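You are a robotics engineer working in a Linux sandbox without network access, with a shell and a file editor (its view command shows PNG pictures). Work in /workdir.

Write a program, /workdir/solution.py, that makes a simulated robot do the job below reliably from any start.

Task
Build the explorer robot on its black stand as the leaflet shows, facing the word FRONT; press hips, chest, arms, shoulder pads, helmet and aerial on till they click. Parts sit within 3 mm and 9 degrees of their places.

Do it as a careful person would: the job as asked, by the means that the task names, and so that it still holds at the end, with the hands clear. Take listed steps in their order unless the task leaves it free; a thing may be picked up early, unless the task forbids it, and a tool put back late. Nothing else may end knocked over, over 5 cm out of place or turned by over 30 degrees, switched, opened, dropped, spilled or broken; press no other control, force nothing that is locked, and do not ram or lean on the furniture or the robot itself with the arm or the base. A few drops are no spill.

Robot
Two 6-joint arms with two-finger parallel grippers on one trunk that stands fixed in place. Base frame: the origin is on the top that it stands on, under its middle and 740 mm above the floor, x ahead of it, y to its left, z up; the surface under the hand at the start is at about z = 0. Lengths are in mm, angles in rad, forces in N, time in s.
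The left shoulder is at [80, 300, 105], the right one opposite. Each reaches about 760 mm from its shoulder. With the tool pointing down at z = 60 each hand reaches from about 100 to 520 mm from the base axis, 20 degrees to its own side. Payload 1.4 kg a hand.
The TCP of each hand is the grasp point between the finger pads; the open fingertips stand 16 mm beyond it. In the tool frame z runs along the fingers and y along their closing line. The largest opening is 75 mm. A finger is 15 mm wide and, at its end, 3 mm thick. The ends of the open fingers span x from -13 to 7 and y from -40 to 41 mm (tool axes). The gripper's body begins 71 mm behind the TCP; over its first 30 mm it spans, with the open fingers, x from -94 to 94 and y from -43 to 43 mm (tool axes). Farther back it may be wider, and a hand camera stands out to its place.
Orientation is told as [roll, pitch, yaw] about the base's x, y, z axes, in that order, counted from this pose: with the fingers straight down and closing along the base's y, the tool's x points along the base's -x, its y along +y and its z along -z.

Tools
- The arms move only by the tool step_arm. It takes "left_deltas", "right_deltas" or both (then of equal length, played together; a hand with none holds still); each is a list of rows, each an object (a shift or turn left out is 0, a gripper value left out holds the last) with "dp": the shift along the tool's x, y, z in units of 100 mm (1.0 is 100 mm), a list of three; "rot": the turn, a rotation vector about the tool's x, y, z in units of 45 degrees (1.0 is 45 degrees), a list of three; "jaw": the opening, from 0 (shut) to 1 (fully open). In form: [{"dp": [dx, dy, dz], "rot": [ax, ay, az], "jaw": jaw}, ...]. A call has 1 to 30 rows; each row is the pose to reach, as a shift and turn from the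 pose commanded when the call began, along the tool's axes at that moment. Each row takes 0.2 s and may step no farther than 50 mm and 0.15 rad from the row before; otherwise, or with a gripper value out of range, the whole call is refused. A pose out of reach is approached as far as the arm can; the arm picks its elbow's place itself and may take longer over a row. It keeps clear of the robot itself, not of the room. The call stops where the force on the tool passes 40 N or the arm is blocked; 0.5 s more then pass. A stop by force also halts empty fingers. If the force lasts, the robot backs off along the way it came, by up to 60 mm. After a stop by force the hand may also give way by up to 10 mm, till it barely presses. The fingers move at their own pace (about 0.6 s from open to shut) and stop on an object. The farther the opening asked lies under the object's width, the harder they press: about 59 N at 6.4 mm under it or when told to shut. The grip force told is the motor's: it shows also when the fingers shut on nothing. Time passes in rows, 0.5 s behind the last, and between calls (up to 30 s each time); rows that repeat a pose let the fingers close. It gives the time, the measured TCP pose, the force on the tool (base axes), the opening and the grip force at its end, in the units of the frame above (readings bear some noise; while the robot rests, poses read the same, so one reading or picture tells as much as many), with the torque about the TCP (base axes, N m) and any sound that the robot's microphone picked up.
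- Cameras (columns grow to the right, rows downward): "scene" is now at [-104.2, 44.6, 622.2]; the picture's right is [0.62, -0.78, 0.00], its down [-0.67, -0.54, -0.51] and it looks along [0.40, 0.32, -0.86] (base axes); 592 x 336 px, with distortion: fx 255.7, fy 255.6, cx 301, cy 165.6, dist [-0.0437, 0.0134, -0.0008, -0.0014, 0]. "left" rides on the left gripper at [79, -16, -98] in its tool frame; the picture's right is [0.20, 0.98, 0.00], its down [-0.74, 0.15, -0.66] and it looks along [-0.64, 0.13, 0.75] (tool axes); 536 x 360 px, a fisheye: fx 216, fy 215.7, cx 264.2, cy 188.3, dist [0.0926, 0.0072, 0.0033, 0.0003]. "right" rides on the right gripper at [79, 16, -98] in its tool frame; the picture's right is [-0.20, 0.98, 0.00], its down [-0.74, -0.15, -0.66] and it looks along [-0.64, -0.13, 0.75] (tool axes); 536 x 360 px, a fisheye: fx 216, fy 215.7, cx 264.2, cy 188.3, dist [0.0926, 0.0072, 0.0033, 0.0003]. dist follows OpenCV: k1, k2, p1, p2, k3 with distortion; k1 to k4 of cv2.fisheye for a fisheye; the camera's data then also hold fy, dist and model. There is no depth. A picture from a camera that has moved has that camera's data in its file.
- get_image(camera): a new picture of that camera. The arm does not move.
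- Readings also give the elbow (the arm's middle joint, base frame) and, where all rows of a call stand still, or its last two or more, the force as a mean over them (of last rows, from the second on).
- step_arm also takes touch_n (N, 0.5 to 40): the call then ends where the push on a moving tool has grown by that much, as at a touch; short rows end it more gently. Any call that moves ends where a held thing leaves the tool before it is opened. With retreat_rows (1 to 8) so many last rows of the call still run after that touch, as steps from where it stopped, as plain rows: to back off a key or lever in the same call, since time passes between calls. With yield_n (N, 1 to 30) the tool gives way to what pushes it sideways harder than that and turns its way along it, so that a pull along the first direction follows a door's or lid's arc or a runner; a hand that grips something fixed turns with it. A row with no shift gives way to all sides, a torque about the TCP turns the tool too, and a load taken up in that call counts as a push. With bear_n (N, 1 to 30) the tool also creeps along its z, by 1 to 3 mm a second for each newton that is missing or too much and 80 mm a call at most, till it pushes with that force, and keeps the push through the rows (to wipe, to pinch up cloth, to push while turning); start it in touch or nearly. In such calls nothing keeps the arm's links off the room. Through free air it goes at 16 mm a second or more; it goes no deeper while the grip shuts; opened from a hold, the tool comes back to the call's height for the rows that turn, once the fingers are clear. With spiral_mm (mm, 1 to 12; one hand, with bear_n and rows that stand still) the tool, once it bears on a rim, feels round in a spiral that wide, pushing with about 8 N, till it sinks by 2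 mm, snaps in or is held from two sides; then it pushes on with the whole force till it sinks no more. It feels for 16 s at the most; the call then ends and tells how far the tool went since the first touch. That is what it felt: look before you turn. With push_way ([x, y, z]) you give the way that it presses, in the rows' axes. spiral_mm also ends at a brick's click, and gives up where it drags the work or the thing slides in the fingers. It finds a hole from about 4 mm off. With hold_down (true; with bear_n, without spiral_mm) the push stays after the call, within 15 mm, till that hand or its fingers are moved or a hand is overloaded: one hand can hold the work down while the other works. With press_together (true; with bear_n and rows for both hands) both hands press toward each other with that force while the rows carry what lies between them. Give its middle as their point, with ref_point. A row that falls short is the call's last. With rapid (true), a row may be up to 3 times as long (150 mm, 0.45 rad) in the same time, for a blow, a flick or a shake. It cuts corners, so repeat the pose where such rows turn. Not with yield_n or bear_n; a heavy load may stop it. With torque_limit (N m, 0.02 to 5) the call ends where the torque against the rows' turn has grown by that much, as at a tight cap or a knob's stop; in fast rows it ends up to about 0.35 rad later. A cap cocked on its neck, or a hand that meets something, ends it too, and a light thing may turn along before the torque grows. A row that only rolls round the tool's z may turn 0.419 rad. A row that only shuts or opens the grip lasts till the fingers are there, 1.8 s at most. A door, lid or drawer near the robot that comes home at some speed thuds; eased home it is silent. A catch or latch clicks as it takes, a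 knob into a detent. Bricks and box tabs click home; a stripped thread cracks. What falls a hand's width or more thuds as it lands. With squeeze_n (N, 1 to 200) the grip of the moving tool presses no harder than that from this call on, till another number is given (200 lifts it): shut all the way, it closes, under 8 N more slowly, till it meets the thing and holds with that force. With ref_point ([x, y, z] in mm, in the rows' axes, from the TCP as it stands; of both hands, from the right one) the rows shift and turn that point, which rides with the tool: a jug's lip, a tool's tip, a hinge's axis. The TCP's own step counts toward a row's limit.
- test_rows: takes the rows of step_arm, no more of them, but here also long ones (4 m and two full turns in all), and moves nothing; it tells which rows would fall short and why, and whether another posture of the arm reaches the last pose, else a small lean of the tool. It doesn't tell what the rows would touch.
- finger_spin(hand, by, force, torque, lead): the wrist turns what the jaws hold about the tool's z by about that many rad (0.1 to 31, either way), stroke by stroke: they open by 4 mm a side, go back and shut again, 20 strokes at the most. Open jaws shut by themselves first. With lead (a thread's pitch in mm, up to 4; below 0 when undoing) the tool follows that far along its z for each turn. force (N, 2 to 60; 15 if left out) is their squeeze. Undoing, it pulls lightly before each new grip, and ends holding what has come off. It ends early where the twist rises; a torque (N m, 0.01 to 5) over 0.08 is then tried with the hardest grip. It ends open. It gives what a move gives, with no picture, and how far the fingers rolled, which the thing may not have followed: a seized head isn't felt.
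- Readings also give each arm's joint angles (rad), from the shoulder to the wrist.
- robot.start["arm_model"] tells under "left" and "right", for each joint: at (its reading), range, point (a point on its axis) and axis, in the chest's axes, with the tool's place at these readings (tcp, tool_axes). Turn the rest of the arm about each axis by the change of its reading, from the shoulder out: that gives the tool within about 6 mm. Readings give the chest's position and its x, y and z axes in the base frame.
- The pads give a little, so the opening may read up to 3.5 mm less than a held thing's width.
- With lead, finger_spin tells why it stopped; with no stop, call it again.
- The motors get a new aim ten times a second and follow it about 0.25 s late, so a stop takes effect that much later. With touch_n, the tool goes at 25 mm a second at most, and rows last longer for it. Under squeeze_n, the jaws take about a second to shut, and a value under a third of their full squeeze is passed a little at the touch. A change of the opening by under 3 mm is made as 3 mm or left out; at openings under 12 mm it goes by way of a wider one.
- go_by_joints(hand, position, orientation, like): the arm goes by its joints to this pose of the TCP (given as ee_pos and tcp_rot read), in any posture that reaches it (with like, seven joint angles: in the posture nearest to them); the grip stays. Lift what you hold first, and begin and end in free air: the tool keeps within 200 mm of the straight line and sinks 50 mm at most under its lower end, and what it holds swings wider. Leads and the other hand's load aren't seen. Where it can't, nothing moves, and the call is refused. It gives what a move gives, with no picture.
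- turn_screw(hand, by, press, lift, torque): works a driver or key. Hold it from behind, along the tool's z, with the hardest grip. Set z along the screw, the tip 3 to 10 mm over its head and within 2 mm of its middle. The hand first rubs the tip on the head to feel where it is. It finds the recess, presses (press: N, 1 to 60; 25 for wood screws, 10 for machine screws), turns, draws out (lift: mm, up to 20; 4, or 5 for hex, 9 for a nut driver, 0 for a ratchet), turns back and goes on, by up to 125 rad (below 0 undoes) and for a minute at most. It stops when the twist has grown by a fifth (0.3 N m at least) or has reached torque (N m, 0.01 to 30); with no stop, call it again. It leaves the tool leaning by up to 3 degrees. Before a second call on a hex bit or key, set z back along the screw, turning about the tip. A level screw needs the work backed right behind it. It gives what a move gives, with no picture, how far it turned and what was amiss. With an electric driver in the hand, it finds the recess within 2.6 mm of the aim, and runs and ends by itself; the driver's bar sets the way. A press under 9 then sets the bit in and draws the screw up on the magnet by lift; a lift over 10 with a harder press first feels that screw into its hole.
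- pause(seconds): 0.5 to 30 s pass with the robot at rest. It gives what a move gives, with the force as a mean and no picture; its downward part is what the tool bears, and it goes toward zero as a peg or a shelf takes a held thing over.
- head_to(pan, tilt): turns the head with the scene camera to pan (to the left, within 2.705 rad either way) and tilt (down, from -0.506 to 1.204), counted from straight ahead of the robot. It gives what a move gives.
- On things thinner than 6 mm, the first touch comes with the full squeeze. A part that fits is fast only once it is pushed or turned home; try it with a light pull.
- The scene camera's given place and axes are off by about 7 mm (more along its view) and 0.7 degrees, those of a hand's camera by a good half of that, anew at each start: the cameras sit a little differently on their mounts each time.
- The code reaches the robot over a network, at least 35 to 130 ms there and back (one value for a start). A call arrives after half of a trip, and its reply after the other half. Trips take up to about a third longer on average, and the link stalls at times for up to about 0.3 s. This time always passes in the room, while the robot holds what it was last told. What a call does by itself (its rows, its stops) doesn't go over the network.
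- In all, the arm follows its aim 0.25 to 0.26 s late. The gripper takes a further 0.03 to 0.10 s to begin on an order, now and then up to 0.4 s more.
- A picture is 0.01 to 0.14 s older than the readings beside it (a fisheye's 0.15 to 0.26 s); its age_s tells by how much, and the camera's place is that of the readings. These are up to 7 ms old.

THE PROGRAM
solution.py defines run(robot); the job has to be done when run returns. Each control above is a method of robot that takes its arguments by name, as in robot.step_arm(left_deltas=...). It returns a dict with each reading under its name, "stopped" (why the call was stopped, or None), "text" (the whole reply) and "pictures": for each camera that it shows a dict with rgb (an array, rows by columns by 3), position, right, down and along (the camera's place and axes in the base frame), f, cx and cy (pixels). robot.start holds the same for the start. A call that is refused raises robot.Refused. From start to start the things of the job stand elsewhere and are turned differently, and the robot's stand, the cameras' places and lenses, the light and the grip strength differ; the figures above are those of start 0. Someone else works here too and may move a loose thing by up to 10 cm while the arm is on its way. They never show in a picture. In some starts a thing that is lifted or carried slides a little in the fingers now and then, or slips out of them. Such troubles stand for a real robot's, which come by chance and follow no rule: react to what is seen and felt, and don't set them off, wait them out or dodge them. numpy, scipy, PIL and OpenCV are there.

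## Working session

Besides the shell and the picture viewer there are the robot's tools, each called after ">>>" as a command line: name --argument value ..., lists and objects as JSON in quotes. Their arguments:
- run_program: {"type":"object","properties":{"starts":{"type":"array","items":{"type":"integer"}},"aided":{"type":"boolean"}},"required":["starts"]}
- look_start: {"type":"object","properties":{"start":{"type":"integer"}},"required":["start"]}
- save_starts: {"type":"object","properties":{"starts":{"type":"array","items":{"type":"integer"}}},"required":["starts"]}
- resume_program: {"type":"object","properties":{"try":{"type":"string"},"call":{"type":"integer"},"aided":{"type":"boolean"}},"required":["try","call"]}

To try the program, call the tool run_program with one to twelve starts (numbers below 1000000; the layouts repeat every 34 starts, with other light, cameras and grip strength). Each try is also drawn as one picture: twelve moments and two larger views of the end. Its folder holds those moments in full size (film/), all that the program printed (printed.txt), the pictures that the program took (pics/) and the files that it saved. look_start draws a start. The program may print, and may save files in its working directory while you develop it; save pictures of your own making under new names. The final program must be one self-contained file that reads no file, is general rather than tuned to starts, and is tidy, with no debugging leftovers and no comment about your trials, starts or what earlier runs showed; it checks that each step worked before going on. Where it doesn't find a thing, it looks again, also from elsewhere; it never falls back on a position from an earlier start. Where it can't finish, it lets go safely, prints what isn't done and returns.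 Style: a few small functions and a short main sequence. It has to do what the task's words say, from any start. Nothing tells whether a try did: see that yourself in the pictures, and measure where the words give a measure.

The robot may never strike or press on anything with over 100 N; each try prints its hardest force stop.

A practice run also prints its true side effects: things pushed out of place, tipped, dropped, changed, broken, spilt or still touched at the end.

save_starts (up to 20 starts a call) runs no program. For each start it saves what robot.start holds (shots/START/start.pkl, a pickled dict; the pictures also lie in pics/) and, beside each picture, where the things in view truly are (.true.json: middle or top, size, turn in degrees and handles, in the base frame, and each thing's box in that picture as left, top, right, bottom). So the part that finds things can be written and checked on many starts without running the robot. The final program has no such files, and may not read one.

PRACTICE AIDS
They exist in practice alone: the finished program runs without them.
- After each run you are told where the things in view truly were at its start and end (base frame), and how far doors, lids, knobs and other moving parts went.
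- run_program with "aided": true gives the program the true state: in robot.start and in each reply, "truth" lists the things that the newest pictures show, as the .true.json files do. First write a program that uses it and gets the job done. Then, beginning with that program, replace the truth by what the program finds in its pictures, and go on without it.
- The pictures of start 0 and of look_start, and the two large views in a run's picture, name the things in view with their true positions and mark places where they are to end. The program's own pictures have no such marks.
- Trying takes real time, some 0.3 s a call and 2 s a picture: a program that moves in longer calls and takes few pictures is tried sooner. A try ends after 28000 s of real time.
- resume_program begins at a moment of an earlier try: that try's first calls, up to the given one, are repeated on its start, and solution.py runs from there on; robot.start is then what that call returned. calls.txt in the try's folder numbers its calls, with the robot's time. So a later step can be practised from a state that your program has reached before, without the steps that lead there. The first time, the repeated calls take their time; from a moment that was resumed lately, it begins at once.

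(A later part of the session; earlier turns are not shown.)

```bash
cd /workdir; cat job.py devrun.py solution.py t10.py off.py pr.sh show.py
```

```text
from planner import *

class Job(Planner):
    """The handling of the parts."""

    def approach(self, thing, planner):
        """Brings the open hand before a thing and measures it from there, till the plan holds for where it truly is."""
        for _ in range(3):
            plan = planner()
            if plan is None:
                raise Trouble(f"no way to grip the {thing.kind.name}")
            self.travel(plan.before, plan.opening)
            pic, was = self.look(), thing.pose
            others = self.near(thing, [pic])
            quality = settle_any_way(thing, [View(pic, others)], others, 6)
            change = difference(thing.pose, was)
            note("  seen", thing.kind.name, "cost", plan.cost, "lean", np.degrees(np.arctan2(-plan.before[2, 0], -plan.before[2, 2])), "quality", quality, change[[0, 1, 5]])
            if quality < .06 or self.stale:
                thing.pose = was
                raise Trouble(f"the {thing.kind.name} or a part near it is not where it was")
            if np.abs(change / [5, 5, 5, .15, .15, .15]).max() < 1:
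                return plan
        raise Trouble(f"the {thing.kind.name} cannot be measured")

    def pick(self, thing, planner):
        arm, plan = self.arm, self.approach(thing, planner)
        arm.slide(thing.pose @ plan.first)
        off = (inv(thing.pose @ plan.first) @ arm.tool())[:3, 3]
        arm.jaw(plan.width - 7)
        if not arm.holds() or abs(arm.width + 1 - plan.width) > 3.5:
            raise Trouble(f"the grip on the {thing.kind.name} is wrong")
        pic = self.look()
        was, y = thing.pose, unit(pic.tool[:3, 1] * [1, 1, 0])
        info, ahead = thing.freedom.copy(), np.cross(y, Z)
        info[:3, :3] += 8 * np.outer(ahead, ahead)
        thing.pose = pose(p=y * ((pic.tool - was @ plan.first)[:3, 3] @ y)) @ was
        thing.pose, share, _ = refine(thing.shape, thing.pose, [pic], info, self.near(thing, [pic]))
        self.held, self.in_hand = thing, inv(pic.tool) @ thing.pose @ plan.first @ inv(plan.last)
        note("  gripped", off, arm.width - plan.width, "share", share, "in hand", difference(self.in_hand, inv(plan.last)) * [1, 1, 1, 57, 57, 57])
        arm.slide(lifted(arm.tool(), 45 if thing.pose[2, 3] > 2 and thing.upright else 25))
        return plan

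    def fit_held(self, pic):
        """Measures anew where the held part lies in the hand."""
        T = pic.tool @ self.in_hand
        ray = unit(apply(T, self.held.shape.middle) - pic.pose[:3, 3])
        info = np.zeros((6, 6))
        info[:3, :3] = np.eye(3) * 1 + np.outer(ray, ray) * 100
        info[3:, 3:] = np.eye(3) * 1e5
        self.held.pose = T
        U, share, _ = refine(self.held.shape, T, [pic], info, self.near(self.held, [pic]))
        change = difference(inv(pic.tool) @ U, self.in_hand)
        self.in_hand = inv(pic.tool) @ U
        pic.blockers = pic.blockers + [(self.held.shape, U)]
        return share, change

    def let_go(self, T, opening):
        arm, thing = self.arm, self.held
        arm.send([arm.aim] * 2, opening)
        thing.pose, self.held = T, None
        self.draw_back(thing)

    def draw_back(self, *touched):
        arm = self.arm
        for need in (1.4, 0, -2):
            out = way_out(arm, arm.tool(), arm.width, self.obstacles(*touched * (need < 1)), need)
            if out is not None:
                return arm.slide(out)
        arm.follow([raised(arm.q, fk(arm.q)[2, 3] + 40)])

    def put_down(self, goal, opening):
        arm, thing = self.arm, self.held
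        self.travel(lifted(goal, 18) @ inv(self.in_hand))
        note("  over spot", *self.fit_held(self.look()))
        arm.slide(lifted(goal, -1.5) @ inv(self.in_hand), 4)
        self.let_go(goal, opening)
        pic = self.look()
        others = self.near(thing, [pic])
        quality = settle(thing, [View(pic, others)], others, 6)[1]
        note("  put down", quality, difference(thing.pose, goal)[[0, 1, 5]])
        if quality < .06:
            raise Trouble(f"the {thing.kind.name} does not stand where it was put")

    def move(self, thing, goal):
        self.put_down(goal, self.pick(thing, lambda: self.plan_move(thing, goal)).ending)

    def drag(self, thing, plan):
        """Draws a thing nearer by a pinch, and finds it again."""
        arm = self.arm
        self.travel(plan.before, plan.opening)
        self.look()
        first, last = thing.pose @ plan.first, thing.pose @ plan.last
        arm.slide(first, 6)
        off = (inv(first) @ arm.tool())[:3, 3]
        arm.jaw(0)
        note("  pinch", thing.kind.name, plan.cost, "tilt", first[2, 1], "tip z", apply(first, [1, 0, 14.7])[2], off, plan.width, arm.width)
        arm.slide(lifted(last, 5))
        arm.slide(last)
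        arm.jaw(plan.opening)
        thing.pose = last @ inv(plan.first)
        self.draw_back(thing)
        self.take_stock(self.look_at(thing.middle), True, [thing])

    def look_at(self, place):
        """Two pictures of a place, from the left and from the right."""
        trunk, pics = self.arm.cal.trunk(), []
        x, y, _ = apply(inv(trunk), place) - [60, 300, 0]
        for side in (-1, 1):
            for _ in range(30):
                shift = side * self.dice.uniform(3, 12)
                T = trunk @ about_base(np.degrees(np.arctan2(y, x)) + shift, max(np.hypot(x, y) - self.dice.uniform(20, 110), 130),
                                       self.dice.uniform(90, 170), self.dice.uniform(0, 30), 0, 0)
                q = self.arm.joints(T)
                if margin(q) > .05 and q[2] > .4 and clearance(self.arm, q, OPEN, self.obstacles(), far=26) > 25:
                    self.travel(T, OPEN)
                    pics.append(self.look())
                    break
        return pics

    def fetch(self, thing, depth=0):
        """One move that helps to get a thing to a handy place: its own, or that of a part in the way."""
        plan = self.way_to(thing)
        blocker = None if plan or depth > 2 else self.blocker(thing)
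        if blocker:
            return self.fetch(blocker, depth + 1)
        plan = plan or self.way_to(thing, 25)
        if not plan:
            raise Trouble(f"the {thing.kind.name} is out of reach")
        if plan.ending is None:
            return self.drag(thing, plan)
        goal = self.resting_place(thing)
        if goal is None:
            raise Trouble(f"there is no place for the {thing.kind.name}")
        self.move(thing, goal)

    def look_ahead(self):
        """Fetches far parts that the figure, grown by the next step, would put out of the arm's reach."""
        step = len(self.built)
        for kind in {t.kind for t in self.loose()} - {STEPS[step][0]} if step > 5 else ():
            for _ in range(6):
                far = [t for t in self.loose() if t.kind is kind and self.radius(t) > 480
                       and not self.imagined(step + 1, t, True).way_to(t, 10)]
                if not far:
                    break
                self.fetch(far[0])

    def level(self, seat):
        """Where the held part's mouth is, from its place on the figure."""
        return apply(inv(seat.at()) @ self.arm.tool() @ self.in_hand, seat.kind.mouth) - seat.kind.mouth

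    def sight(self, seat):
        """Measures the held part and the part that takes it in one picture."""
        support, pic = seat.support, self.look()
        share, change = self.fit_held(pic)
        was = support.pose
        support.pose, share2, _ = refine(support.shape, was, [pic], np.diag([3, 3, 1e4, 1e7, 1e7, 1e3]), self.near(support, [pic]))
        note("  sight: held", share, change[:3], "support", share2, difference(support.pose, was)[[0, 1, 5]] * [1, 1, 57], "at", self.level(seat) - [0, 0, seat.entry],
             "rot", difference(self.arm.tool() @ self.in_hand, seat.at())[3:] * 57)

    def engage(self, seat, error):
        """Lines the held part up over its place and lowers it till it has found its way."""
        arm, kind, entry = self.arm, seat.kind, seat.entry
        tool_at = lambda height: pose(p=-.5 * arm.outward()) @ seat.at(entry + height) @ pose(p=kind.shy + error) @ inv(self.in_hand)
        point = lambda: apply(self.in_hand, kind.mouth)
        height = lambda: self.level(seat)[2] - entry
        self.sight(seat)
        q = arm.joints(tool_at(-1))
        q[1] -= 11 / np.linalg.norm(arm.point_jacobian(point())[:, 1])
        above = arm.tool(q)
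        if distance(kind.shape, above @ self.in_hand, seat.support.shape, seat.support.pose, 2) < .8:
            above = tool_at(10)
        arm.slide(above, 5)
        arm.nudge(above, point(), .8)
        if height() > 6:
            arm.sink(height() - 4, point())
        for _ in range(3):
            self.sight(seat)
            miss = arm.miss(tool_at(-1), point())[1]
            note("    miss", miss, arm.rounds)
            if np.abs(miss[1:]).max() < .55:
                break
            arm.nudge(tool_at(-1), point())
        arm.sink(height() + 3, point(), 4)
        note("  engaged", self.level(seat) - [0, 0, entry], np.array(arm.reply["left_wrist_force"]))
        if height() > -4 or arm.reply["left_wrist_force"][2] > 3:
            base, out = arm.slack(), arm.outward()
            for sideways in (-out, np.cross(Z, out), out, -np.cross(Z, out), 0 * out):
                arm.push(base, point(), 2 * sideways - 5 * Z)
                if height() < -min(7, entry - 2):
                    break
            arm.send([arm.slack()] * 2)
            note("  coaxed", sideways, self.level(seat) - [0, 0, entry], np.array(arm.reply["left_wrist_force"]))
        return height() < -4

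    def mount(self, seat, plan):
        arm, thing, entry = self.arm, self.held, seat.entry
        self.travel(seat.at(entry + 20) @ inv(self.in_hand))
        for error in np.array([(0, 0, 0), (0, 0, 0), (1.2, -1.2, 0), (-1.2, 1.2, 0), (1.2, 1.2, 0), (-1.2, -1.2, 0)]):
            if self.engage(seat, error):
                break
            arm.slide(lifted(arm.tool(), 18), 5)
        else:
            raise Trouble(f"the {thing.kind.name} does not find its place")
        arm.heard = []
        for height in np.linspace(entry - 7, plan.ending, int((entry - plan.ending) / 40) + 2)[1:]:
            arm.slide(pose(p=-.8 * arm.outward()) @ seat.at(height) @ inv(self.in_hand), 6)
            note("  down", self.level(seat), np.array(arm.reply["left_wrist_force"]), "rot", difference(self.arm.tool() @ self.in_hand, seat.at())[3:] * 57)
        if seat.click:
            self.press(seat)
        self.built.append(thing)
        self.let_go(seat.at(), plan.width + 8)
        pic = self.look()
        others = self.near(thing, [pic])
        U, share, _ = refine(thing.shape, search(thing.shape, thing.pose, [pic], np.eye(6)[[2]], [12], others, steps=12), [pic], np.diag([3, 3, .1, 1e4, 1e4, 30]), others)
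        note("  mounted", share, difference(U, thing.pose) * [1, 1, 1, 57, 57, 57])
        thing.pose = thing.pose @ pose(rz(difference(U, thing.pose)[5]))

    def press(self, seat):
        arm = self.arm
        base, point = arm.aim.copy(), apply(self.in_hand, seat.kind.mouth)
        for force in (12, 19, 26, 32, 38, 44):
            if any(arm.heard):
                break
            arm.push(base, point, -force * Z)
        note("  press", force, self.level(seat), np.array(arm.reply["left_wrist_force"]), arm.heard, "rot", difference(self.arm.tool() @ self.in_hand, seat.at())[3:] * 57)
        arm.send([base] * 2)

    def build(self, step):
        self.look_ahead()
        seat = self.seat(step)
        for limit in (12, 16, 16, 30, 30):
            options = [(self.plan_mount(t, seat, limit=limit), t) for t in self.loose() if t.kind is seat.kind]
            plan, thing = min(options, key=lambda o: o[0].cost if o[0] else 99)
            if plan:
                break
            self.fetch(thing)
        self.mount(seat, self.pick(thing, lambda: self.plan_mount(thing, seat)))
import sys, os, json, pickle, time, traceback
sys.path.insert(0,'/workdir')
from job import *
np.set_printoptions(precision=2,suppress=True,linewidth=200)
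KINDS={'purple boot':BOOT,'white shin':SHIN,'grey thigh':THIGH,'black waist':WAIST,'blue air tank':TANK,'grey backpack':BACKPACK,'flag':FLAG,'yellow lantern':LANTERN,
 'white hip block':HIPS,'purple chest':CHEST,'orange shoulder pad':PAD,'white helmet':HELMET,'orange aerial':AERIAL,'figure stand':STAND}
LEAF=LEAFLET
def from_truth(n):
    out=[]
    for t in json.load(open(f'/workdir/runs/007_start{n}/truth.json')):
        k=KINDS.get(t['name'])
        if t['name']=='white arm': k=LEFT_ARM if t['centre'][0]<330 else RIGHT_ARM
        yaw=t['yaw']
        if k is None and t['name']!='leaflet': continue
        if t['name']=='leaflet': k=LEAF; yaw=t['yaw']
        R=rz(np.radians(yaw)); T=pose(R,np.array(t['centre'])-R@k.shape.middle); T[2,3]=t['foot_top_z'][0]+.3
        out.append(Thing(k,T))
        if k is LANTERN: out.append(Thing(RACK,pose(R,[*(np.array(t['centre'])+R@[0,32,0])[:2],0])))
    return out
class Logger:
    def __init__(s,robot): s.r=robot; s.start=robot.start; s.log=[]
    def __getattr__(s,name):
        f=getattr(s.r,name)
        def g(**kw):
            r=f(**kw); s.log.append((name,kw,{k:v for k,v in r.items() if k!='pictures'})); return r
        return g
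ALL={k.name:k for k in list(globals().values()) if isinstance(k,Kind)}
class Pk(pickle.Pickler):
    def persistent_id(s,o):
        if isinstance(o,Kind): return ('k',o.name)
        if isinstance(o,Shape):
            for k in ALL.values():
                if k.shape is o: return ('s',k.name)
        if isinstance(o,Logger): return ('r',0)
class Un(pickle.Unpickler):
    def persistent_load(s,i): return s.robot if i[0]=='r' else ALL[i[1]] if i[0]=='k' else ALL[i[1]].shape
SHOTS=[]; CUR={}
_look=Arm.look
def logged(self):
    job=CUR['job']; p=_look(self); c=copy.copy(p); c.rgb=p.rgb.astype(np.uint8); c.tints=None
    SHOTS.append((c,[(t.kind.name,t.pose.copy()) for t in job.things],job.held and job.held.kind.name,job.in_hand,len(job.arm.robot.log))); return p
Arm.look=logged
def save_state(job,step):
    Pk(open(f'state{step}.pkl','wb')).dump(job); print('%d %s (call %d)'%(step,STEPS[step][0].name,len(job.arm.robot.log)+CUR.get('base',0)))
def resume(robot,run,step,base):
    import glob
    u=Un(open(glob.glob(f'/workdir/runs/{run:03d}_*')[0]+f'/state{step}.pkl','rb')); u.robot=Logger(robot); job=CUR['job']=u.load(); CUR['base']=base; return job
def setup(robot):
    job=CUR['job']=Job(Logger(robot))
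    job.first_survey()
    return job
def gauge(job,truth):
    t=next(t for t in truth if t['name']=='figure stand'); R=rz(np.radians(t['yaw'])); T=pose(R,np.array(t['centre'])-R@STAND.shape.middle); T[2,3]=MAT_TOP
    return T@inv(job.all(STAND)[0].pose)
def drive(robot,first=0,last=20,res=None):
    job=resume(robot,*res) if res else setup(robot)
    try:
        for step in range(first,last): save_state(job,step); job.build(step)
    except Exception: traceback.print_exc(file=sys.stdout)
    finish(job); print(' '*1500)
def finish(job):
    pickle.dump((SHOTS,job.arm.robot.log),open('log.pkl','wb'))
import sys; sys.path.insert(0,'/workdir')
from devrun import *
def run(robot): drive(robot)
from off import *
class Dry(Job):
    def move(s,thing,goal):
        p=s.plan_move(thing,goal); print('  ',len(s.built),'move',thing.kind.name,goal[:2,3].round(),'cost %.1f'%p.cost,'w',p.width); thing.pose=goal
    def drag(s,thing,p):
        print('  ',len(s.built),'drag',thing.kind.name,'r %.0f'%s.radius(thing),'cost %.1f tilt %.2f w %.0f'%(p.cost,(thing.pose@p.first)[2,1],p.width),'tip z %.0f'%apply(thing.pose@p.first,[1,0,14.7])[2]); thing.pose=thing.pose@p.last@inv(p.first)
    def pick(s,thing,planner): s.held=thing; return planner()
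    def mount(s,seat,b):
        T=seat.at()@b.last; lean=lambda T:round(np.degrees(np.arctan2(-T[2,0],-T[2,2])))
        if b.cost>8 or V: print('  ',len(s.built),seat.kind.name,'cost %.1f'%b.cost,'w',b.width,'lean',lean(T),'at',b.last[:3,3].round(),'rel',b.ending,'yaw',round(np.degrees(np.arctan2(T[1,1],T[0,1]))-90))
        s.held.pose=seat.at(); s.built.append(s.held); s.held=None
V='-v' in sys.argv
for n in [int(a) for a in sys.argv[1:] if a!='-v']:
    arm,pics,done,things=load_sv(n); print('start',n); t0=time.time()
    job=Dry.__new__(Dry); job.arm=arm; job.things=things; job.built=[]; job.held=None
    if n==5: things.append(Thing(PAD,pose(things[0].pose[:3,:3],(147,240,.3))))
    for step in range(20):
        try: job.build(step)
        except Exception as e: print('  FAIL',step,repr(e)); break
    print('  t %.0f'%(time.time()-t0))
"""offline helpers: load a survey, calibrate, align truth"""
from devrun import *
import glob
def load_survey(n):
    f=sorted(glob.glob(f'/workdir/runs/*_start{n}/survey.pkl'))[-1]
    pics,mount0=pickle.load(open(f,'rb'))
    for p in pics: p.rgb=p.rgb.astype(np.float32)
    arm=Arm.__new__(Arm); arm.fix=np.eye(4); arm.mat=None; arm.cal=Calibration('left',mount0); arm.side=np.zeros(6); arm.q=pics[-1].q; arm.width=75
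    return arm,pics
def load_sv(n):
    u=Un(open(f'/workdir/sv{n}.pkl','rb')); arm,pics,done,things=u.load()
    for p in pics: p.rgb=p.rgb.astype(np.float32); tint(p,arm.mat_colour)
    return arm,pics,done,things
def draw(pic,items,scale=1,base=None):
    im=np.clip(pic.rgb if base is None else base,0,255).astype(np.uint8); im=cv2.resize(im,None,fx=scale,fy=scale,interpolation=cv2.INTER_CUBIC)
    for sh,T,*c in items:
        q=copy.copy(pic); q.blockers=(); q.own=None
        for u,v in Outline(sh,T,q,spacing=2.5/scale).uv:
            im[int((v+.5)*scale),int((u+.5)*scale)]=c[0] if c else (255,0,0)
    return im
def sheet(ims,cols,name='v/a.png'):
    ims=list(ims)
    while len(ims)%cols: ims.append(np.zeros_like(ims[0]))
    cv2.imwrite(name,np.vstack([np.hstack(ims[i:i+cols]) for i in range(0,len(ims),cols)])[...,::-1])
#!/bin/bash
# compact print of a run's log: pr.sh RUN [from-regex]
f=$(ls -d /workdir/runs/$(printf %03d $1)_start${3}*|head -1)/printed.txt
sed -n "/${2:-.}/,\$p" $f | sed 's/  */ /g; s/\[ /[/g; s/ \]/]/g; s/sight: held \([0-9.]*\) \[[^]]*\] support \([0-9.]*\)/S \1 \2/; s/\(\.[0-9]\)[0-9]\([] ]\)/\1\2/g' | cut -c1-170
from devrun import *
from look import virt
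from mont import *
import glob
def loadrun(n,s=''):
    return pickle.load(open(glob.glob(f'/workdir/runs/{int(n):03d}_start{s}*')[0]+'/log.pkl','rb'))[:2]
def overlay(shot,k=2):
    p,things,held,in_hand,idx=shot[:5]
    im=up(p.rgb[:,:,::-1].copy(),k); p=copy.copy(p); p.rgb=p.rgb.astype(np.float32)
    L=[(ALL[n].shape,T) for n,T in things if n!=held and n in ALL]
    if held: L.append((ALL[held].shape,p.tool@in_hand))
    p.blockers=p.blockers[:1]
    for s,T in L:
        if np.linalg.norm(T[:3,3]-p.pose[:3,3])>330 or not p.shows(p.project(apply(T,s.middle)),-40): continue
        for u in Outline(s,T,p,[o for o in L if o[1] is not T],3).uv: cv2.circle(im,(int((u[0]+.5)*k*8-4),int((u[1]+.5)*k*8-4)),6,(0,255,255),-1,cv2.LINE_AA,3)
    return im
if __name__=='__main__':
    shots,log=loadrun(*sys.argv[1].split(':'))
    ims=[overlay(shots[int(i)])[80:640,236:836] for i in sys.argv[2:]]
    print(len(shots)); mont(ims,min(3,len(ims)))
```

View /workdir/start0/pics/000_scene.png

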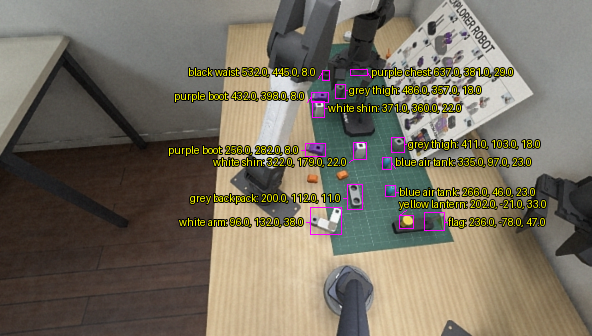

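>>> run_program --starts '[0,2,3,4]' --aided true

```text
start 0: the program ran to its end; ended at 61 s after 28 calls; force stops 0; side effects: none; picture: runs/020_start0/film.png
truly, at the start (base frame, mm): purple boot middle [432.0, 398.0, 8.0], turned -150.0 degrees; white shin middle [371.0, 360.0, 22.0], turned -132.0 degrees; grey thigh middle [486.0, 357.0, 18.0], turned 178.0 degrees; purple boot middle [256.0, 282.0, 8.0], turned -158.0 degrees; white shin middle [322.0, 179.0, 22.0], turned -136.0 degrees; grey thigh middle [411.0, 103.0, 18.0], turned -113.0 degrees; black waist middle [532.0, 445.0, 8.0], turned -150.0 degrees; blue air tank middle [335.0, 97.0, 23.0], turned -137.0 degrees; blue air tank middle [266.0, 46.0, 23.0], turned -163.0 degrees; grey backpack middle [200.0, 112.0, 11.0], turned -136.0 degrees; flag middle [236.0, -78.0, 47.0], turned -135.0 degrees; yellow lantern middle [202.0, -21.0, 33.0], turned -135.0 degrees; white hip block middle [426.0, 515.0, 25.0], turned -114.0 degrees; purple chest middle [637.0, 381.0, 29.0], turned -147.0 degrees; white arm middle [512.0, 569.0, 38.0], turned -129.0 degrees; white arm middle [96.0, 132.0, 38.0], turned -163.0 degrees
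truly, at the end (base frame, mm): purple boot middle [353.0, 429.0, 8.0], turned -147.0 degrees; white shin middle [371.0, 360.0, 22.0], turned -132.0 degrees; grey thigh middle [486.0, 357.0, 18.0], turned 178.0 degrees; purple boot middle [256.0, 282.0, 8.0], turned -158.0 degrees; white shin middle [322.0, 179.0, 22.0], turned -136.0 degrees; grey thigh middle [411.0, 103.0, 18.0], turned -113.0 degrees; black waist middle [532.0, 445.0, 8.0], turned -150.0 degrees; blue air tank middle [335.0, 97.0, 23.0], turned -137.0 degrees; blue air tank middle [266.0, 46.0, 23.0], turned -163.0 degrees; grey backpack middle [200.0, 112.0, 11.0], turned -136.0 degrees; flag middle [236.0, -78.0, 47.0], turned -135.0 degrees; yellow lantern middle [202.0, -21.0, 33.0], turned -135.0 degrees; white hip block middle [426.0, 515.0, 25.0], turned -114.0 degrees; purple chest middle [637.0, 381.0, 29.0], turned -147.0 degrees; white arm middle [512.0, 569.0, 38.0], turned -129.0 degrees; white arm middle [96.0, 132.0, 38.0], turned -163.0 degrees
found 23 missing []
0 boot (call 26)
  gone? boot 2036.88
  seen boot cost 6.16 lean 32.0 quality -0.01 [-5.42  9.65  2.95]
Traceback (most recent call last):
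  File "/workdir/devrun.py", line 58, in drive
    for step in range(first,last): save_state(job,step); job.build(step)
                                                         ~~~~~~~~~^^^^^^
  File "/workdir/job.py", line 237, in build
    self.mount(seat, self.pick(thing, lambda: self.plan_mount(thing, seat)))
                     ~~~~~~~~~^^^^^^^^^^^^^^^^^^^^^^^^^^^^^^^^^^^^^^^^^^^^^
  File "/workdir/job.py", line 26, in pick
    arm, plan = self.arm, self.approach(thing, planner)
                          ~~~~~~~~~~~~~^^^^^^^^^^^^^^^^
  File "/workdir/job.py", line 20, in approach
    raise Trouble(f"the {thing.kind.name} or a part near it is not where it was")
arm.Trouble: the boot or a part near it is not where it was

start 2: the program ran to its end; ended at 744 s after 490 calls; force stops 0; side effects: fig arm a is still touched; picture: runs/020_start2/film.png
truly, at the start (base frame, mm): purple boot middle [365.0, 445.0, 8.0], turned -113.0 degrees; white shin middle [377.0, 349.0, 22.0], turned -105.0 degrees; grey thigh middle [526.0, 301.0, 18.0], turned -154.0 degrees; purple boot middle [234.0, 302.0, 8.0], turned -146.0 degrees; white shin middle [325.0, 159.0, 22.0], turned -158.0 degrees; grey thigh middle [357.0, 84.0, 18.0], turned -154.0 degrees; black waist middle [533.0, 381.0, 8.0], turned -163.0 degrees; blue air tank middle [308.0, 47.0, 23.0], turned -150.0 degrees; blue air tank middle [296.0, 5.0, 23.0], turned -98.0 degrees; grey backpack middle [246.0, 71.0, 11.0], turned -136.0 degrees; flag middle [236.0, -78.0, 47.0], turned -135.0 degrees; yellow lantern middle [202.0, -21.0, 33.0], turned -135.0 degrees; white hip block middle [504.0, 495.0, 25.0], turned -108.0 degrees; purple chest middle [643.0, 371.0, 29.0],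 turned -141.0 degrees; white arm middle [549.0, 584.0, 38.0], turned -129.0 degrees; white arm middle [148.0, 234.0, 38.0], turned -119.0 degrees
truly, at the end (base frame, mm): purple boot middle [411.0, 238.0, 24.0], turned -135.0 degrees; white shin middle [445.0, 264.0, 54.0], turned -135.0 degrees; grey thigh middle [416.0, 233.0, 94.0], turned -135.0 degrees; purple boot middle [440.0, 268.0, 24.0], turned -136.0 degrees; white shin middle [415.0, 233.0, 54.0], turned -136.0 degrees; blue air tank middle [308.0, 47.0, 23.0], turned -150.0 degrees; blue air tank middle [296.0, 5.0, 23.0], turned -98.0 degrees; grey backpack middle [246.0, 71.0, 11.0], turned -136.0 degrees; flag middle [236.0, -78.0, 47.0], turned -135.0 degrees; yellow lantern middle [202.0, -21.0, 33.0], turned -135.0 degrees; white hip block middle [430.0, 249.0, 137.0], turned -135.0 degrees; purple chest middle [439.0, 239.0, 178.0], turned -136.0 degrees; white arm middle [449.0, 299.0, 194.0], turned -134.0 degrees; white arm middle [148.0, 234.0, 38.0], turned -119.0 degrees; orange shoulder pad middle [251.0, 218.0, 8.0], turned -177.0 degrees; orange shoulder pad middle [167.0, 135.0, 8.0], turned -105.0 degrees
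3.73 -0.22 -0.07] [-1.9  0.7 -1. ]
  sight: held 0.28 [0.03 0.02 0.01] support 0.27 [ 0.12 -0.18 -0.22] at [-4.17  0.24 17.79] rot [-2.77  2.53  0.81]
  sight: held 0.32 [-0.07 -0.01 -0.03] support 0.28 [ 0.12 -0.17  0.4 ] at [-0.38 -3.57  5.71] rot [-0.88 -0.73  0.08]
    miss [ 6.98 -0.24 -0.37] 2
  engaged [-1.41 -2.94  0.04] [-1.6  0.8  3.2]
  coaxed [ 0. -0.  0.] [-1.77 -3.13  0.7 ] [-1.4  0.1 -0.2]
Traceback (most recent call last):
  File "/workdir/devrun.py", line 58, in drive
    for step in range(first,last): save_state(job,step); job.build(step)
                                                         ~~~~~~~~~^^^^^^
  File "/workdir/job.py", line 237, in build
    self.mount(seat, self.pick(thing, lambda: self.plan_mount(thing, seat)))
    ~~~~~~~~~~^^^^^^^^^^^^^^^^^^^^^^^^^^^^^^^^^^^^^^^^^^^^^^^^^^^^^^^^^^^^^^
  File "/workdir/job.py", line 203, in mount
    raise Trouble(f"the {thing.kind.name} does not find its place")
arm.Trouble: the right arm does not find its place

start 3: the program ran to its end; ended at 926 s after 662 calls; force stops 0; side effects: fig arm a is still touched; picture: runs/020_start3/film.png
truly, at the start (base frame, mm): purple boot middle [315.0, 414.0, 8.0], turned -123.0 degrees; white shin middle [501.0, 350.0, 22.0], turned -133.0 degrees; grey thigh middle [584.0, 315.0, 18.0], turned -144.0 degrees; purple boot middle [328.0, 298.0, 8.0], turned -127.0 degrees; white shin middle [313.0, 153.0, 22.0], turned -172.0 degrees; grey thigh middle [436.0, 143.0, 18.0], turned -149.0 degrees; black waist middle [416.0, 439.0, 8.0], turned -177.0 degrees; blue air tank middle [392.0, 72.0, 23.0], turned -145.0 degrees; blue air tank middle [330.0, -13.0, 23.0], turned -157.0 degrees; grey backpack middle [269.0, 72.0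, 11.0], turned -126.0 degrees; flag middle [236.0, -78.0, 47.0], turned -135.0 degrees; yellow lantern middle [202.0, -21.0, 33.0], turned -135.0 degrees; white hip block middle [571.0, 490.0, 25.0], turned -127.0 degrees; purple chest middle [646.0, 375.0, 29.0], turned -131.0 degrees; white arm middle [482.0, 573.0, 38.0], turned -111.0 degrees; white arm middle [77.0, 161.0, 38.0], turned -126.0 degrees
truly, at the end (base frame, mm): purple boot middle [440.0, 268.0, 24.0], turned -135.0 degrees; white shin middle [445.0, 263.0, 54.0], turned -132.0 degrees; grey thigh middle [416.0, 233.0, 94.0], turned -135.0 degrees; purple boot middle [411.0, 238.0, 24.0], turned -136.0 degrees; white shin middle [415.0, 234.0, 54.0], turned -136.0 degrees; grey thigh middle [446.0, 262.0, 94.0], turned -134.0 degrees; blue air tank middle [392.0, 72.0, 23.0], turned -145.0 degrees; blue air tank middle [330.0, -13.0, 23.0], turned -157.0 degrees; grey backpack middle [269.0, 72.0, 11.0], turned -126.0 degrees; flag middle [236.0, -78.0, 47.0], turned -135.0 degrees; yellow lantern middle [202.0, -21.0, 33.0], turned -135.0 degrees; white hip block middle [430.0, 249.0, 137.0], turned -135.0 degrees; purple chest middle [439.0, 239.0, 178.0], turned -137.0 degrees; white arm middle [452.0, 298.0, 194.0], turned -135.0 degrees; white arm middle [77.0, 161.0, 38.0], turned -126.0 degrees; orange shoulder pad middle [226.0, 195.0, 8.0], turned -125.0 degrees
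 ] 1
  sight: held 0.25 [-0.05  0.02 -0.03] support 0.2 [-0.01  0.14 -0.06] at [-1.18 -3.32  4.65] rot [-1.41 -0.98  0.  ]
    miss [ 5.71  0.1  -0.86] 9
  sight: held 0.25 [-0.    0.02 -0.01] support 0.19 [-0.05  0.24 -0.1 ] at [-1.47 -3.11  4.29] rot [-2.18 -1.04 -0.01]
    miss [ 5.26  0.32 -0.98] 9
  engaged [-3.26 -2.81 -0.53] [-1.8  0.5  1.5]
  coaxed [0. 0. 0.] [-2.98 -2.7  -0.07] [-0.7 -0.4  2.3]
Traceback (most recent call last):
  File "/workdir/devrun.py", line 58, in drive
    for step in range(first,last): save_state(job,step); job.build(step)
                                                         ~~~~~~~~~^^^^^^
  File "/workdir/job.py", line 237, in build
    self.mount(seat, self.pick(thing, lambda: self.plan_mount(thing, seat)))
    ~~~~~~~~~~^^^^^^^^^^^^^^^^^^^^^^^^^^^^^^^^^^^^^^^^^^^^^^^^^^^^^^^^^^^^^^
  File "/workdir/job.py", line 203, in mount
    raise Trouble(f"the {thing.kind.name} does not find its place")
arm.Trouble: the right arm does not find its place

start 4: the program ran to its end; ended at 74 s after 35 calls; force stops 0; side effects: none; picture: runs/020_start4/film.png
truly, at the start (base frame, mm): purple boot middle [521.0, 331.0, 8.0], turned -143.0 degrees; white shin middle [388.0, 373.0, 22.0], turned -130.0 degrees; grey thigh middle [575.0, 347.0, 18.0], turned -153.0 degrees; purple boot middle [320.0, 350.0, 8.0], turned -124.0 degrees; white shin middle [329.0, 146.0, 22.0], turned -157.0 degrees; grey thigh middle [386.0, 111.0, 18.0], turned -131.0 degrees; black waist middle [553.0, 451.0, 8.0], turned -152.0 degrees; blue air tank middle [357.0, 183.0, 23.0], turned -121.0 degrees; blue air tank middle [287.0, 79.0, 23.0], turned -117.0 degrees; grey backpack middle [231.0, 96.0, 11.0], turned -136.0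 degrees; flag middle [236.0, -78.0, 47.0], turned -135.0 degrees; yellow lantern middle [202.0, -21.0, 33.0], turned -135.0 degrees; white hip block middle [497.0, 503.0, 25.0], turned -110.0 degrees; purple chest middle [697.0, 285.0, 29.0], turned -139.0 degrees; white arm middle [641.0, 477.0, 38.0], turned -131.0 degrees; white arm middle [121.0, 82.0, 38.0], turned -120.0 degrees
truly, at the end (base frame, mm): purple boot middle [521.0, 331.0, 8.0], turned -143.0 degrees; white shin middle [388.0, 373.0, 22.0], turned -130.0 degrees; grey thigh middle [575.0, 347.0, 18.0], turned -153.0 degrees; purple boot middle [314.0, 362.0, 8.0], turned -62.0 degrees; white shin middle [329.0, 146.0, 22.0], turned -157.0 degrees; grey thigh middle [386.0, 111.0, 18.0], turned -131.0 degrees; black waist middle [553.0, 451.0, 8.0], turned -152.0 degrees; blue air tank middle [357.0, 183.0, 23.0], turned -121.0 degrees; blue air tank middle [287.0, 79.0, 23.0], turned -117.0 degrees; grey backpack middle [231.0, 96.0, 11.0], turned -136.0 degrees; flag middle [236.0, -78.0, 47.0], turned -135.0 degrees; yellow lantern middle [202.0, -21.0, 33.0], turned -135.0 degrees; white hip block middle [497.0, 503.0, 25.0], turned -110.0 degrees; purple chest middle [697.0, 285.0, 29.0], turned -139.0 degrees; white arm middle [641.0, 477.0, 38.0], turned -131.0 degrees; white arm middle [121.0, 82.0, 38.0], turned -120.0 degrees
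ecent call last):
  File "/workdir/devrun.py", line 58, in drive
    for step in range(first,last): save_state(job,step); job.build(step)
                                                         ~~~~~~~~~^^^^^^
  File "/workdir/job.py", line 237, in build
    self.mount(seat, self.pick(thing, lambda: self.plan_mount(thing, seat)))
    ~~~~~~~~~~^^^^^^^^^^^^^^^^^^^^^^^^^^^^^^^^^^^^^^^^^^^^^^^^^^^^^^^^^^^^^^
  File "/workdir/job.py", line 197, in mount
    self.travel(seat.at(entry + 20) @ inv(self.in_hand))
    ~~~~~~~~~~~^^^^^^^^^^^^^^^^^^^^^^^^^^^^^^^^^^^^^^^^^
  File "/workdir/bench.py", line 45, in travel
    arm.follow(path, opening)
    ~~~~~~~~~~^^^^^^^^^^^^^^^
  File "/workdir/arm.py", line 77, in follow
    self.send(aims + aims[-1:] * rest, opening)
    ~~~~~~~~~^^^^^^^^^^^^^^^^^^^^^^^^^^^^^^^^^^
  File "/workdir/arm.py", line 69, in send
    raise Trouble(why)
arm.Trouble: stopped in row 9 (left hand): the held thing left the tool; the commanded pose is now the measured one
```

```bash
cd /workdir; ./pr.sh 20 . 2 | head -150
```

```text
found 23 missing []
0 boot (call 26)
 seen boot cost 6.1 lean 32.0 quality 0.2 [-0.2 0.3 0.0]
 gripped [-0.3 1.1 -0.8] -1.3 share 0.2 in hand [-0.1 0.0 0.4 0.1 0.2 -0.1]
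 S 0.3 0.2 [-0.4 0.0 -0.1] at [-1.6 0.6 19.4] rot [0.1 -0.0 0.3]
 S 0.3 0.2 [-0.1 0.1 -0.0] at [0.2 -0.7 6.8] rot [0.1 -1.3 0.3]
 miss [7.7 0.5 -0.3] 0
 engaged [0.1 -0.7 -6.9] [-1.1 -0.7 -1.1]
 down [0.2 -0.6 72.8] [2.3 0.7 0.3] rot [0.2 0.3 -0.1]
 down [0.9 -0.0 49.0] [-0.5 -0.5 0.3] rot [0.0 -0.0 -0.4]
 mounted 0.3 [-0.2 -0.2 0.4 0.0 -0.0 0.4]
1 boot (call 44)
 seen boot cost 6.0 lean 32.0 quality 0.2 [-0.5 -0.1 0.0]
 gripped [0.7 1.9 -1.3] -1.3 share 0.3 in hand [-1.3 0.2 1.4 -0.2 0.0 -0.4]
 S 0.3 0.2 [-0.2 0.1 -0.3] at [-0.2 -1.0 19.5] rot [0.0 0.2 0.6]
 S 0.3 0.3 [-0.0 -0.1 0.3] at [0.4 -0.9 5.1] rot [-0.1 -0.8 -0.1]
 miss [6.2 0.0 -0.2] 0
 engaged [-0.5 -1.1 -4.8] [0.2 -0.3 -0.2]
 down [0.4 -0.2 72.9] [0.8 0.9 0.3] rot [-0.0 0.2 -0.0]
 down [0.1 -0.4 49.1] [0.2 0.7 -0.7] rot [-0.0 0.1 0.0]
 mounted 0.3 [-0.0 -0.0 0.5 -0.0 -0.0 -0.2]
2 shin (call 61)
 seen shin cost 3.6 lean 32.0 quality 0.3 [-0.2 -0.0 0.]
 gripped [0.5 1.7 -0.9] -1.0 share 0.3 in hand [-0.4 0.4 0.9 -1.0 0.2 -1.7]
 S 0.2 0.2 [0.0 0.2 0.1] at [-0.1 -1.8 19.2] rot [0.0 0.2 0.3]
 S 0.2 0.2 [0.1 -0.0 -0.2] at [1.1 -1.2 5.0] rot [-0.3 -0.9 0.3]
 miss [6.3 -0.6 -0.0] 2
 S 0.2 0.2 [0.0 -0.0 0.0] at [0.6 -0.6 5.2] rot [-0.4 -1.0 0.2]
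 miss [6.2 0.1 0.0] 9
 engaged [-0.2 0.5 -6.4] [-0.9 -0.4 0.6]
 down [0.0 1.6 58.2] [1.3 -0.6 0.6] rot [-0.4 -0.2 -0.1]
 down [0.2 2.0 38.4] [0.1 -0.9 3.4] rot [-0.2 -0.7 -0.2]
 mounted 0.4 [-0.0 -0.0 0.6 0.1 -0.0 -0.8]
3 shin (call 91)
 seen shin cost 3.6 lean 32.0 quality 0.2 [-0.4 -0.3 -0.0]
 gripped [0.0 0.7 -0.5] -1.0 share 0.2 in hand [0.0 0.2 0.6 0.1 0.0 0.1]
 S 0.2 0.3 [-0.1 -0.1 -0.2] at [2.3 0.5 19.6] rot [0.3 0.3 -0.0]
 S 0.2 0.3 [0.0 -0.1 0.1] at [1.2 -0.9 4.6] rot [0.0 -0.5 -0.2]
 miss [5.8 -0.4 0.3] 0
 engaged [0.3 0.5 -8.0] [0.4 0.1 -1.5]
 down [-0.1 0.3 57.9] [1.6 -1. 0.] rot [0.0 0.0 -0.2]
 down [-0.0 0.6 33.9] [1.1 -0.2 0.7] rot [0.0 -0.1 -0.2]
 mounted 0.4 [-0.2 -0.3 0.9 0.0 -0.0 -0.4]
4 thigh (call 108)
 seen thigh cost 0.5 lean 32.0 quality 0.2 [-0.2 -0.3 0.0]
 gripped [0.4 1.3 -0.5] -1.2 share 0.2 in hand [-0.0 0.0 0.4 -0.7 0.1 -1.5]
 S 0.3 0.3 [0.1 0.1 0.3] at [1.8 0.4 20.3] rot [0.2 0.1 -0.3]
 S 0.2 0.3 [0.0 -0.0 -0.2] at [1.6 -0.8 5.4] rot [0.0 -0.8 0.0]
 miss [6.5 -0.6 0.6] 0
 S 0.2 0.3 [-0.0 -0.0 -0.0] at [0.8 -0.8 5.1] rot [0.1 -0.8 0.1]
 miss [6.2 -0.2 0.0] 4
 engaged [0.1 0.4 -7.2] [-0.2 0.2 -0.3]
 down [-0.4 0.3 19.2] [1.7 -0.3 0.4] rot [0.0 0.1 0.1]
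 down [-0.4 0.3 1.0] [1.1 0.5 -0.2] rot [0.0 -0.2 -0.1]
 mounted 0.3 [-0.0 -0.1 -0.1 0.0 0.0 3.4]
5 thigh (call 130)
 seen thigh cost 0.6 lean 32.0 quality 0.2 [-0.4 -0.0 -0.]
 gripped [0.9 1.2 -0.5] -1.2 share 0.2 in hand [-2.3 -0.1 1.6 0.9 0.0 1.3]
 S 0.2 0.3 [-0.1 0.0 -0.1] at [-1.3 -1.3 19.6] rot [0.1 0.0 0.2]
 S 0.2 0.3 [0.0 -0.0 0.0] at [1.4 -0.5 3.9] rot [-0.6 -0.3 0.0]
 miss [5.0 -0.4 0.8] 2
 S 0.2 0.3 [-0.0 -0.0 -0.0] at [0.3 -1.1 3.6] rot [-0.3 -0.3 0.2]
 miss [4.7 -0.2 -0.3] 4
 engaged [-0.0 -0.0 -6.8] [-0.2 -1.1 -0.7]
 down [0.5 0.3 20.0] [1.8 -0.2 1.6] rot [-0.2 0.4 0.0]
 down [0.2 0. 1.4] [1.9 -0.9 1.4] rot [-0.2 -0.0 0.0]
 mounted 0.2 [0.1 -0.0 -0.1 0.0 0. 0.4]
6 hips (call 154)
 seen hips cost 1.1 lean 32.0 quality 0.1 [0.2 -0.5 -0.0]
 gripped [-0.0 -1.3 -1.0] -0.8 share 0.2 in hand [0.4 -0.3 1.2 0.0 -0.0 0.1]
 S 0.3 0.3 [0.1 -0.3 0.0] at [-2.8 -2.2 17.9] rot [0.0 0.7 -0.0]
 S 0.3 0.3 [0.0 -0.2 0.0] at [-0.0 -0.2 3.2] rot [-0.7 -0.6 0.0]
 miss [4.0 0.6 -0.2] 1
 S 0.3 0.4 [-0.0 -0.0 0.0] at [0.1 -0.7 3.2] rot [-0.7 -0.5 0.0]
 miss [4.1 0.1 -0.3] 6
 engaged [-0.2 -0.5 -7.4] [-0.8 1.1 -1.3]
 down [0.0 0.4 1.5] [1.2 -0.5 2.2] rot [-0.1 -0.0 0.1]
 press 38 [4.8 -2.3 -8.3] [3.8 0.2 23.6] ['', '', '', '', 'snap'] rot [-0.4 1.5 -0.1]
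 mounted 0.4 [0.1 -0.1 0.7 -0.0 0.1 0.2]
7 waist (call 184)
 seen waist cost 3.7 lean 32.0 quality 0.2 [-0.6 -0.4 0.]
 gripped [0.4 -2. -0.0] -1.2 share 0.3 in hand [-0.1 -0.0 -0.0 0.4 0.0 1.0]
 S 0.3 0.4 [0.3 0.1 -0.1] at [-1.7 -0.0 18.5] rot [0.1 0.4 0.1]
 S 0.3 0.4 [0.2 0.2 -0.1] at [0.7 -1.2 4.9] rot [-0.6 -0.7 0.2]
 miss [5.9 0.2 -0.1] 1
 engaged [0.4 -0.3 -8.1] [-1.3 0.2 -1.3]
 down [1. 0.5 0.4] [1.2 -0.7 1.2] rot [-0.3 0.1 0.1]
 mounted 0.3 [-0.0 0.1 0.8 -0.0 0.0 2.2]
8 chest (call 201)
 seen chest cost 1.4 lean 36.0 quality 0.1 [-0.6 -0.3 0.]
 gripped [-3.2 -3.7 -0.1] -1.0 share 0.3 in hand [4.5 0.1 -0.3 -1.1 0.5 -0.5]
 S 0.2 0.3 [0.1 -0.5 -0.1] at [-0.8 -2.2 15.9] rot [0.2 1.0 -0.0]
 S 0.2 0.3 [0.0 -0.1 -0.2] at [0.8 -1.0 6.0] rot [-0.5 -0.9 0.1]
 miss [7.0 0.6 0.1] 1
 S 0.2 0.3 [0.0 0.0 -0.0] at [1.5 -1.5 5.9] rot [-0.6 -0.6 0.0]
 miss [7.2 -0.1 0.5] 9
 engaged [1.1 -0.7 -8.9] [-0.7 -0.2 -1.1]
 down [0.9 -0.0 2.1] [1.5 -0.4 1.9] rot [-0.2 -0.1 0.1]
 press 38 [5.8 -2.2 -9.2] [2.4 -0.2 25.] ['', '', '', '', 'snap'] rot [-0.3 1.8 -0.3]
 mounted 0.3 [-0.2 0.3 0.0 0.0 -0.1 -0.4]
9 right arm (call 234)
 seen right arm cost 3.6 lean 36.0 quality 0.1 [0.2 0.0 0.0]
 gripped [-1.5 -2.6 -0.5] -1.0 share 0.2 in hand [2.6 0.4 0.3 0.5 0.4 0.8]
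 S 0.2 0.2 [-0.5 0.0 -0.1] at [-1.0 -0.1 17.4] rot [0.0 0.6 0.3]
 S 0.3 0.2 [-0.1 0.4 0.1] at [-1.3 1.4 4.3] rot [-0.2 1.0 -0.0]
 miss [4.7 3.5 0.1] 9
 S 0.3 0.2 [0.1 0.3 -0.1] at [-1.0 -0.7 5.1] rot [-0.1 1.4 0.0]
 miss [5.7 1.8 -0.9] 9
 S 0.3 0.1 [0.0 -0.1 0.1] at [-1.2 -0.8 7.0] rot [-0.2 1.3 0.1]
 miss [7.5 2.5 -1.1] 9
 engaged [-2.4 0.5 -0.1] [-2.5 0.3 1.3]
 coaxed [0. -0. 0.] [-1.5 -0.1 0.6] [-1. -0.4 -0.1]
 S 0.2 0.2 [0.1 -0.0 -0.2] at [-2.2 -0.2 18.2] rot [-0.2 2.6 0.1]
 S 0.2 0.2 [-0.2 -0.4 0.0] at [-3.0 0.4 0.8] rot [0.3 1.5 0.1]
 miss [0.8 2.7 -1.8] 0
 S 0.3 0.2 [-0.1 0.2 0.2] at [-1.4 -0.2 0.8] rot [-0.2 2.1 -0.0]
 miss [1.3 1.2 -0.8] 9
 S 0.3 0.2 [-0.0 0.0 0.0] at [-1.5 -0.5 1.2] rot [-0.2 2.1 -0.0]
 miss [1.7 1.2 -1.1] 9
 engaged [-2.4 -0.4 -0.7] [-1.3 0.4 2.2]
 coaxed [0. -0. 0.] [-2.3 -0.4 0.0] [-1. 0. 0.6]
 S 0.2 0.2 [0.3 0.0 -0.3] at [-2.6 -0.3 18.8] rot [-0.7 2.5 0.0]
 S 0.3 0.2 [-0.1 0.0 0.3] at [-2.0 0.2 2.5] rot [-1.0 1.1 0.1]
 miss [2.3 4.1 -1.4] 9
 S 0.3 0.2 [-0.2 -0.1 -0.0] at [-1.8 -0.8 3.6] rot [-1.5 1.4 0.1]
 miss [3.5 3.4 -1.8] 9
 S 0.3 0.2 [0.1 0.3 -0.1] at [-2.2 -1.6 3.4] rot [-2.3 1.5 0.2]
 miss [3.4 3.0 -2.6] 9
 engaged [-3.3 -1.1 -0.8] [-1.3 0.2 2.2]
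 coaxed [0. -0. 0.] [-3.5 -1.6 -0.1] [-1.2 -1. -0.2]
 S 0.2 0.2 [0.1 -0.3 0.0] at [-4.0 -0.7 18.1] rot [-2.5 2.5 0.4]
 S 0.3 0.2 [-0.0 0.1 0.2] at [-0.5 -0.0 6.4] rot [-1.4 -1. 0.0]
 miss [7.4 0.9 0.1] 2
 S 0.3 0.2 [-0.2 -0.1 0.0] at [-1.1 -1.2 6.4] rot [-0.9 -0.9 0.2]
 miss [7.4 0.3 -0.9] 3
 S 0.3 0.2 [-0.0 0.5 -0.0] at [-0.6 -1.2 6.8] rot [-1.3 -0.8 0.1]
 miss [7.9 0.2 -0.6] 9
 engaged [-1.0 0.1 -1.4] [-2.7 0.4 1.3]
 coaxed [0. -0. 0.] [-1.3 -0.1 -0.8] [-1.7 -0.7 -0.8]
 S 0.2 0.2 [0.0 -0.3 -0.1] at [-1.4 0.2 16.5] rot [-1.1 0.5 0.1]
 S 0.3 0.2 [-0.0 0.2 -0.] at [-1.7 0.7 4.0] rot [-1.0 1.1 0.4]
 miss [3.9 2.9 -2.3] 9
 S 0.3 0.2 [0.0 0.0 -0.0] at [-1.8 0.1 3.8] rot [-1.7 1.3 0.4]
 miss [3.8 2.5 -2.7] 9
 S 0.3 0.2 [-0.1 -0.3 -0.] at [-2.3 -0.3 4.1] rot [-2.2 1.4 0.5]
 miss [4.0 2.4 -3.4] 9
 engaged [-4.1 -0.2 -0.6] [-2.3 0.4 1.9]
 coaxed [0. -0. 0.] [-3.7 -0.2 -0.0] [-1.9 0.7 -1.]
 S 0.2 0.2 [0.1 -0.1 -0.2] at [-4.1 0.2 17.7] rot [-2.7 2.5 0.8]
 S 0.3 0.2 [0.1 -0.1 0.4] at [-0.3 -3.5 5.7] rot [-0.8 -0.7 0.0]
```

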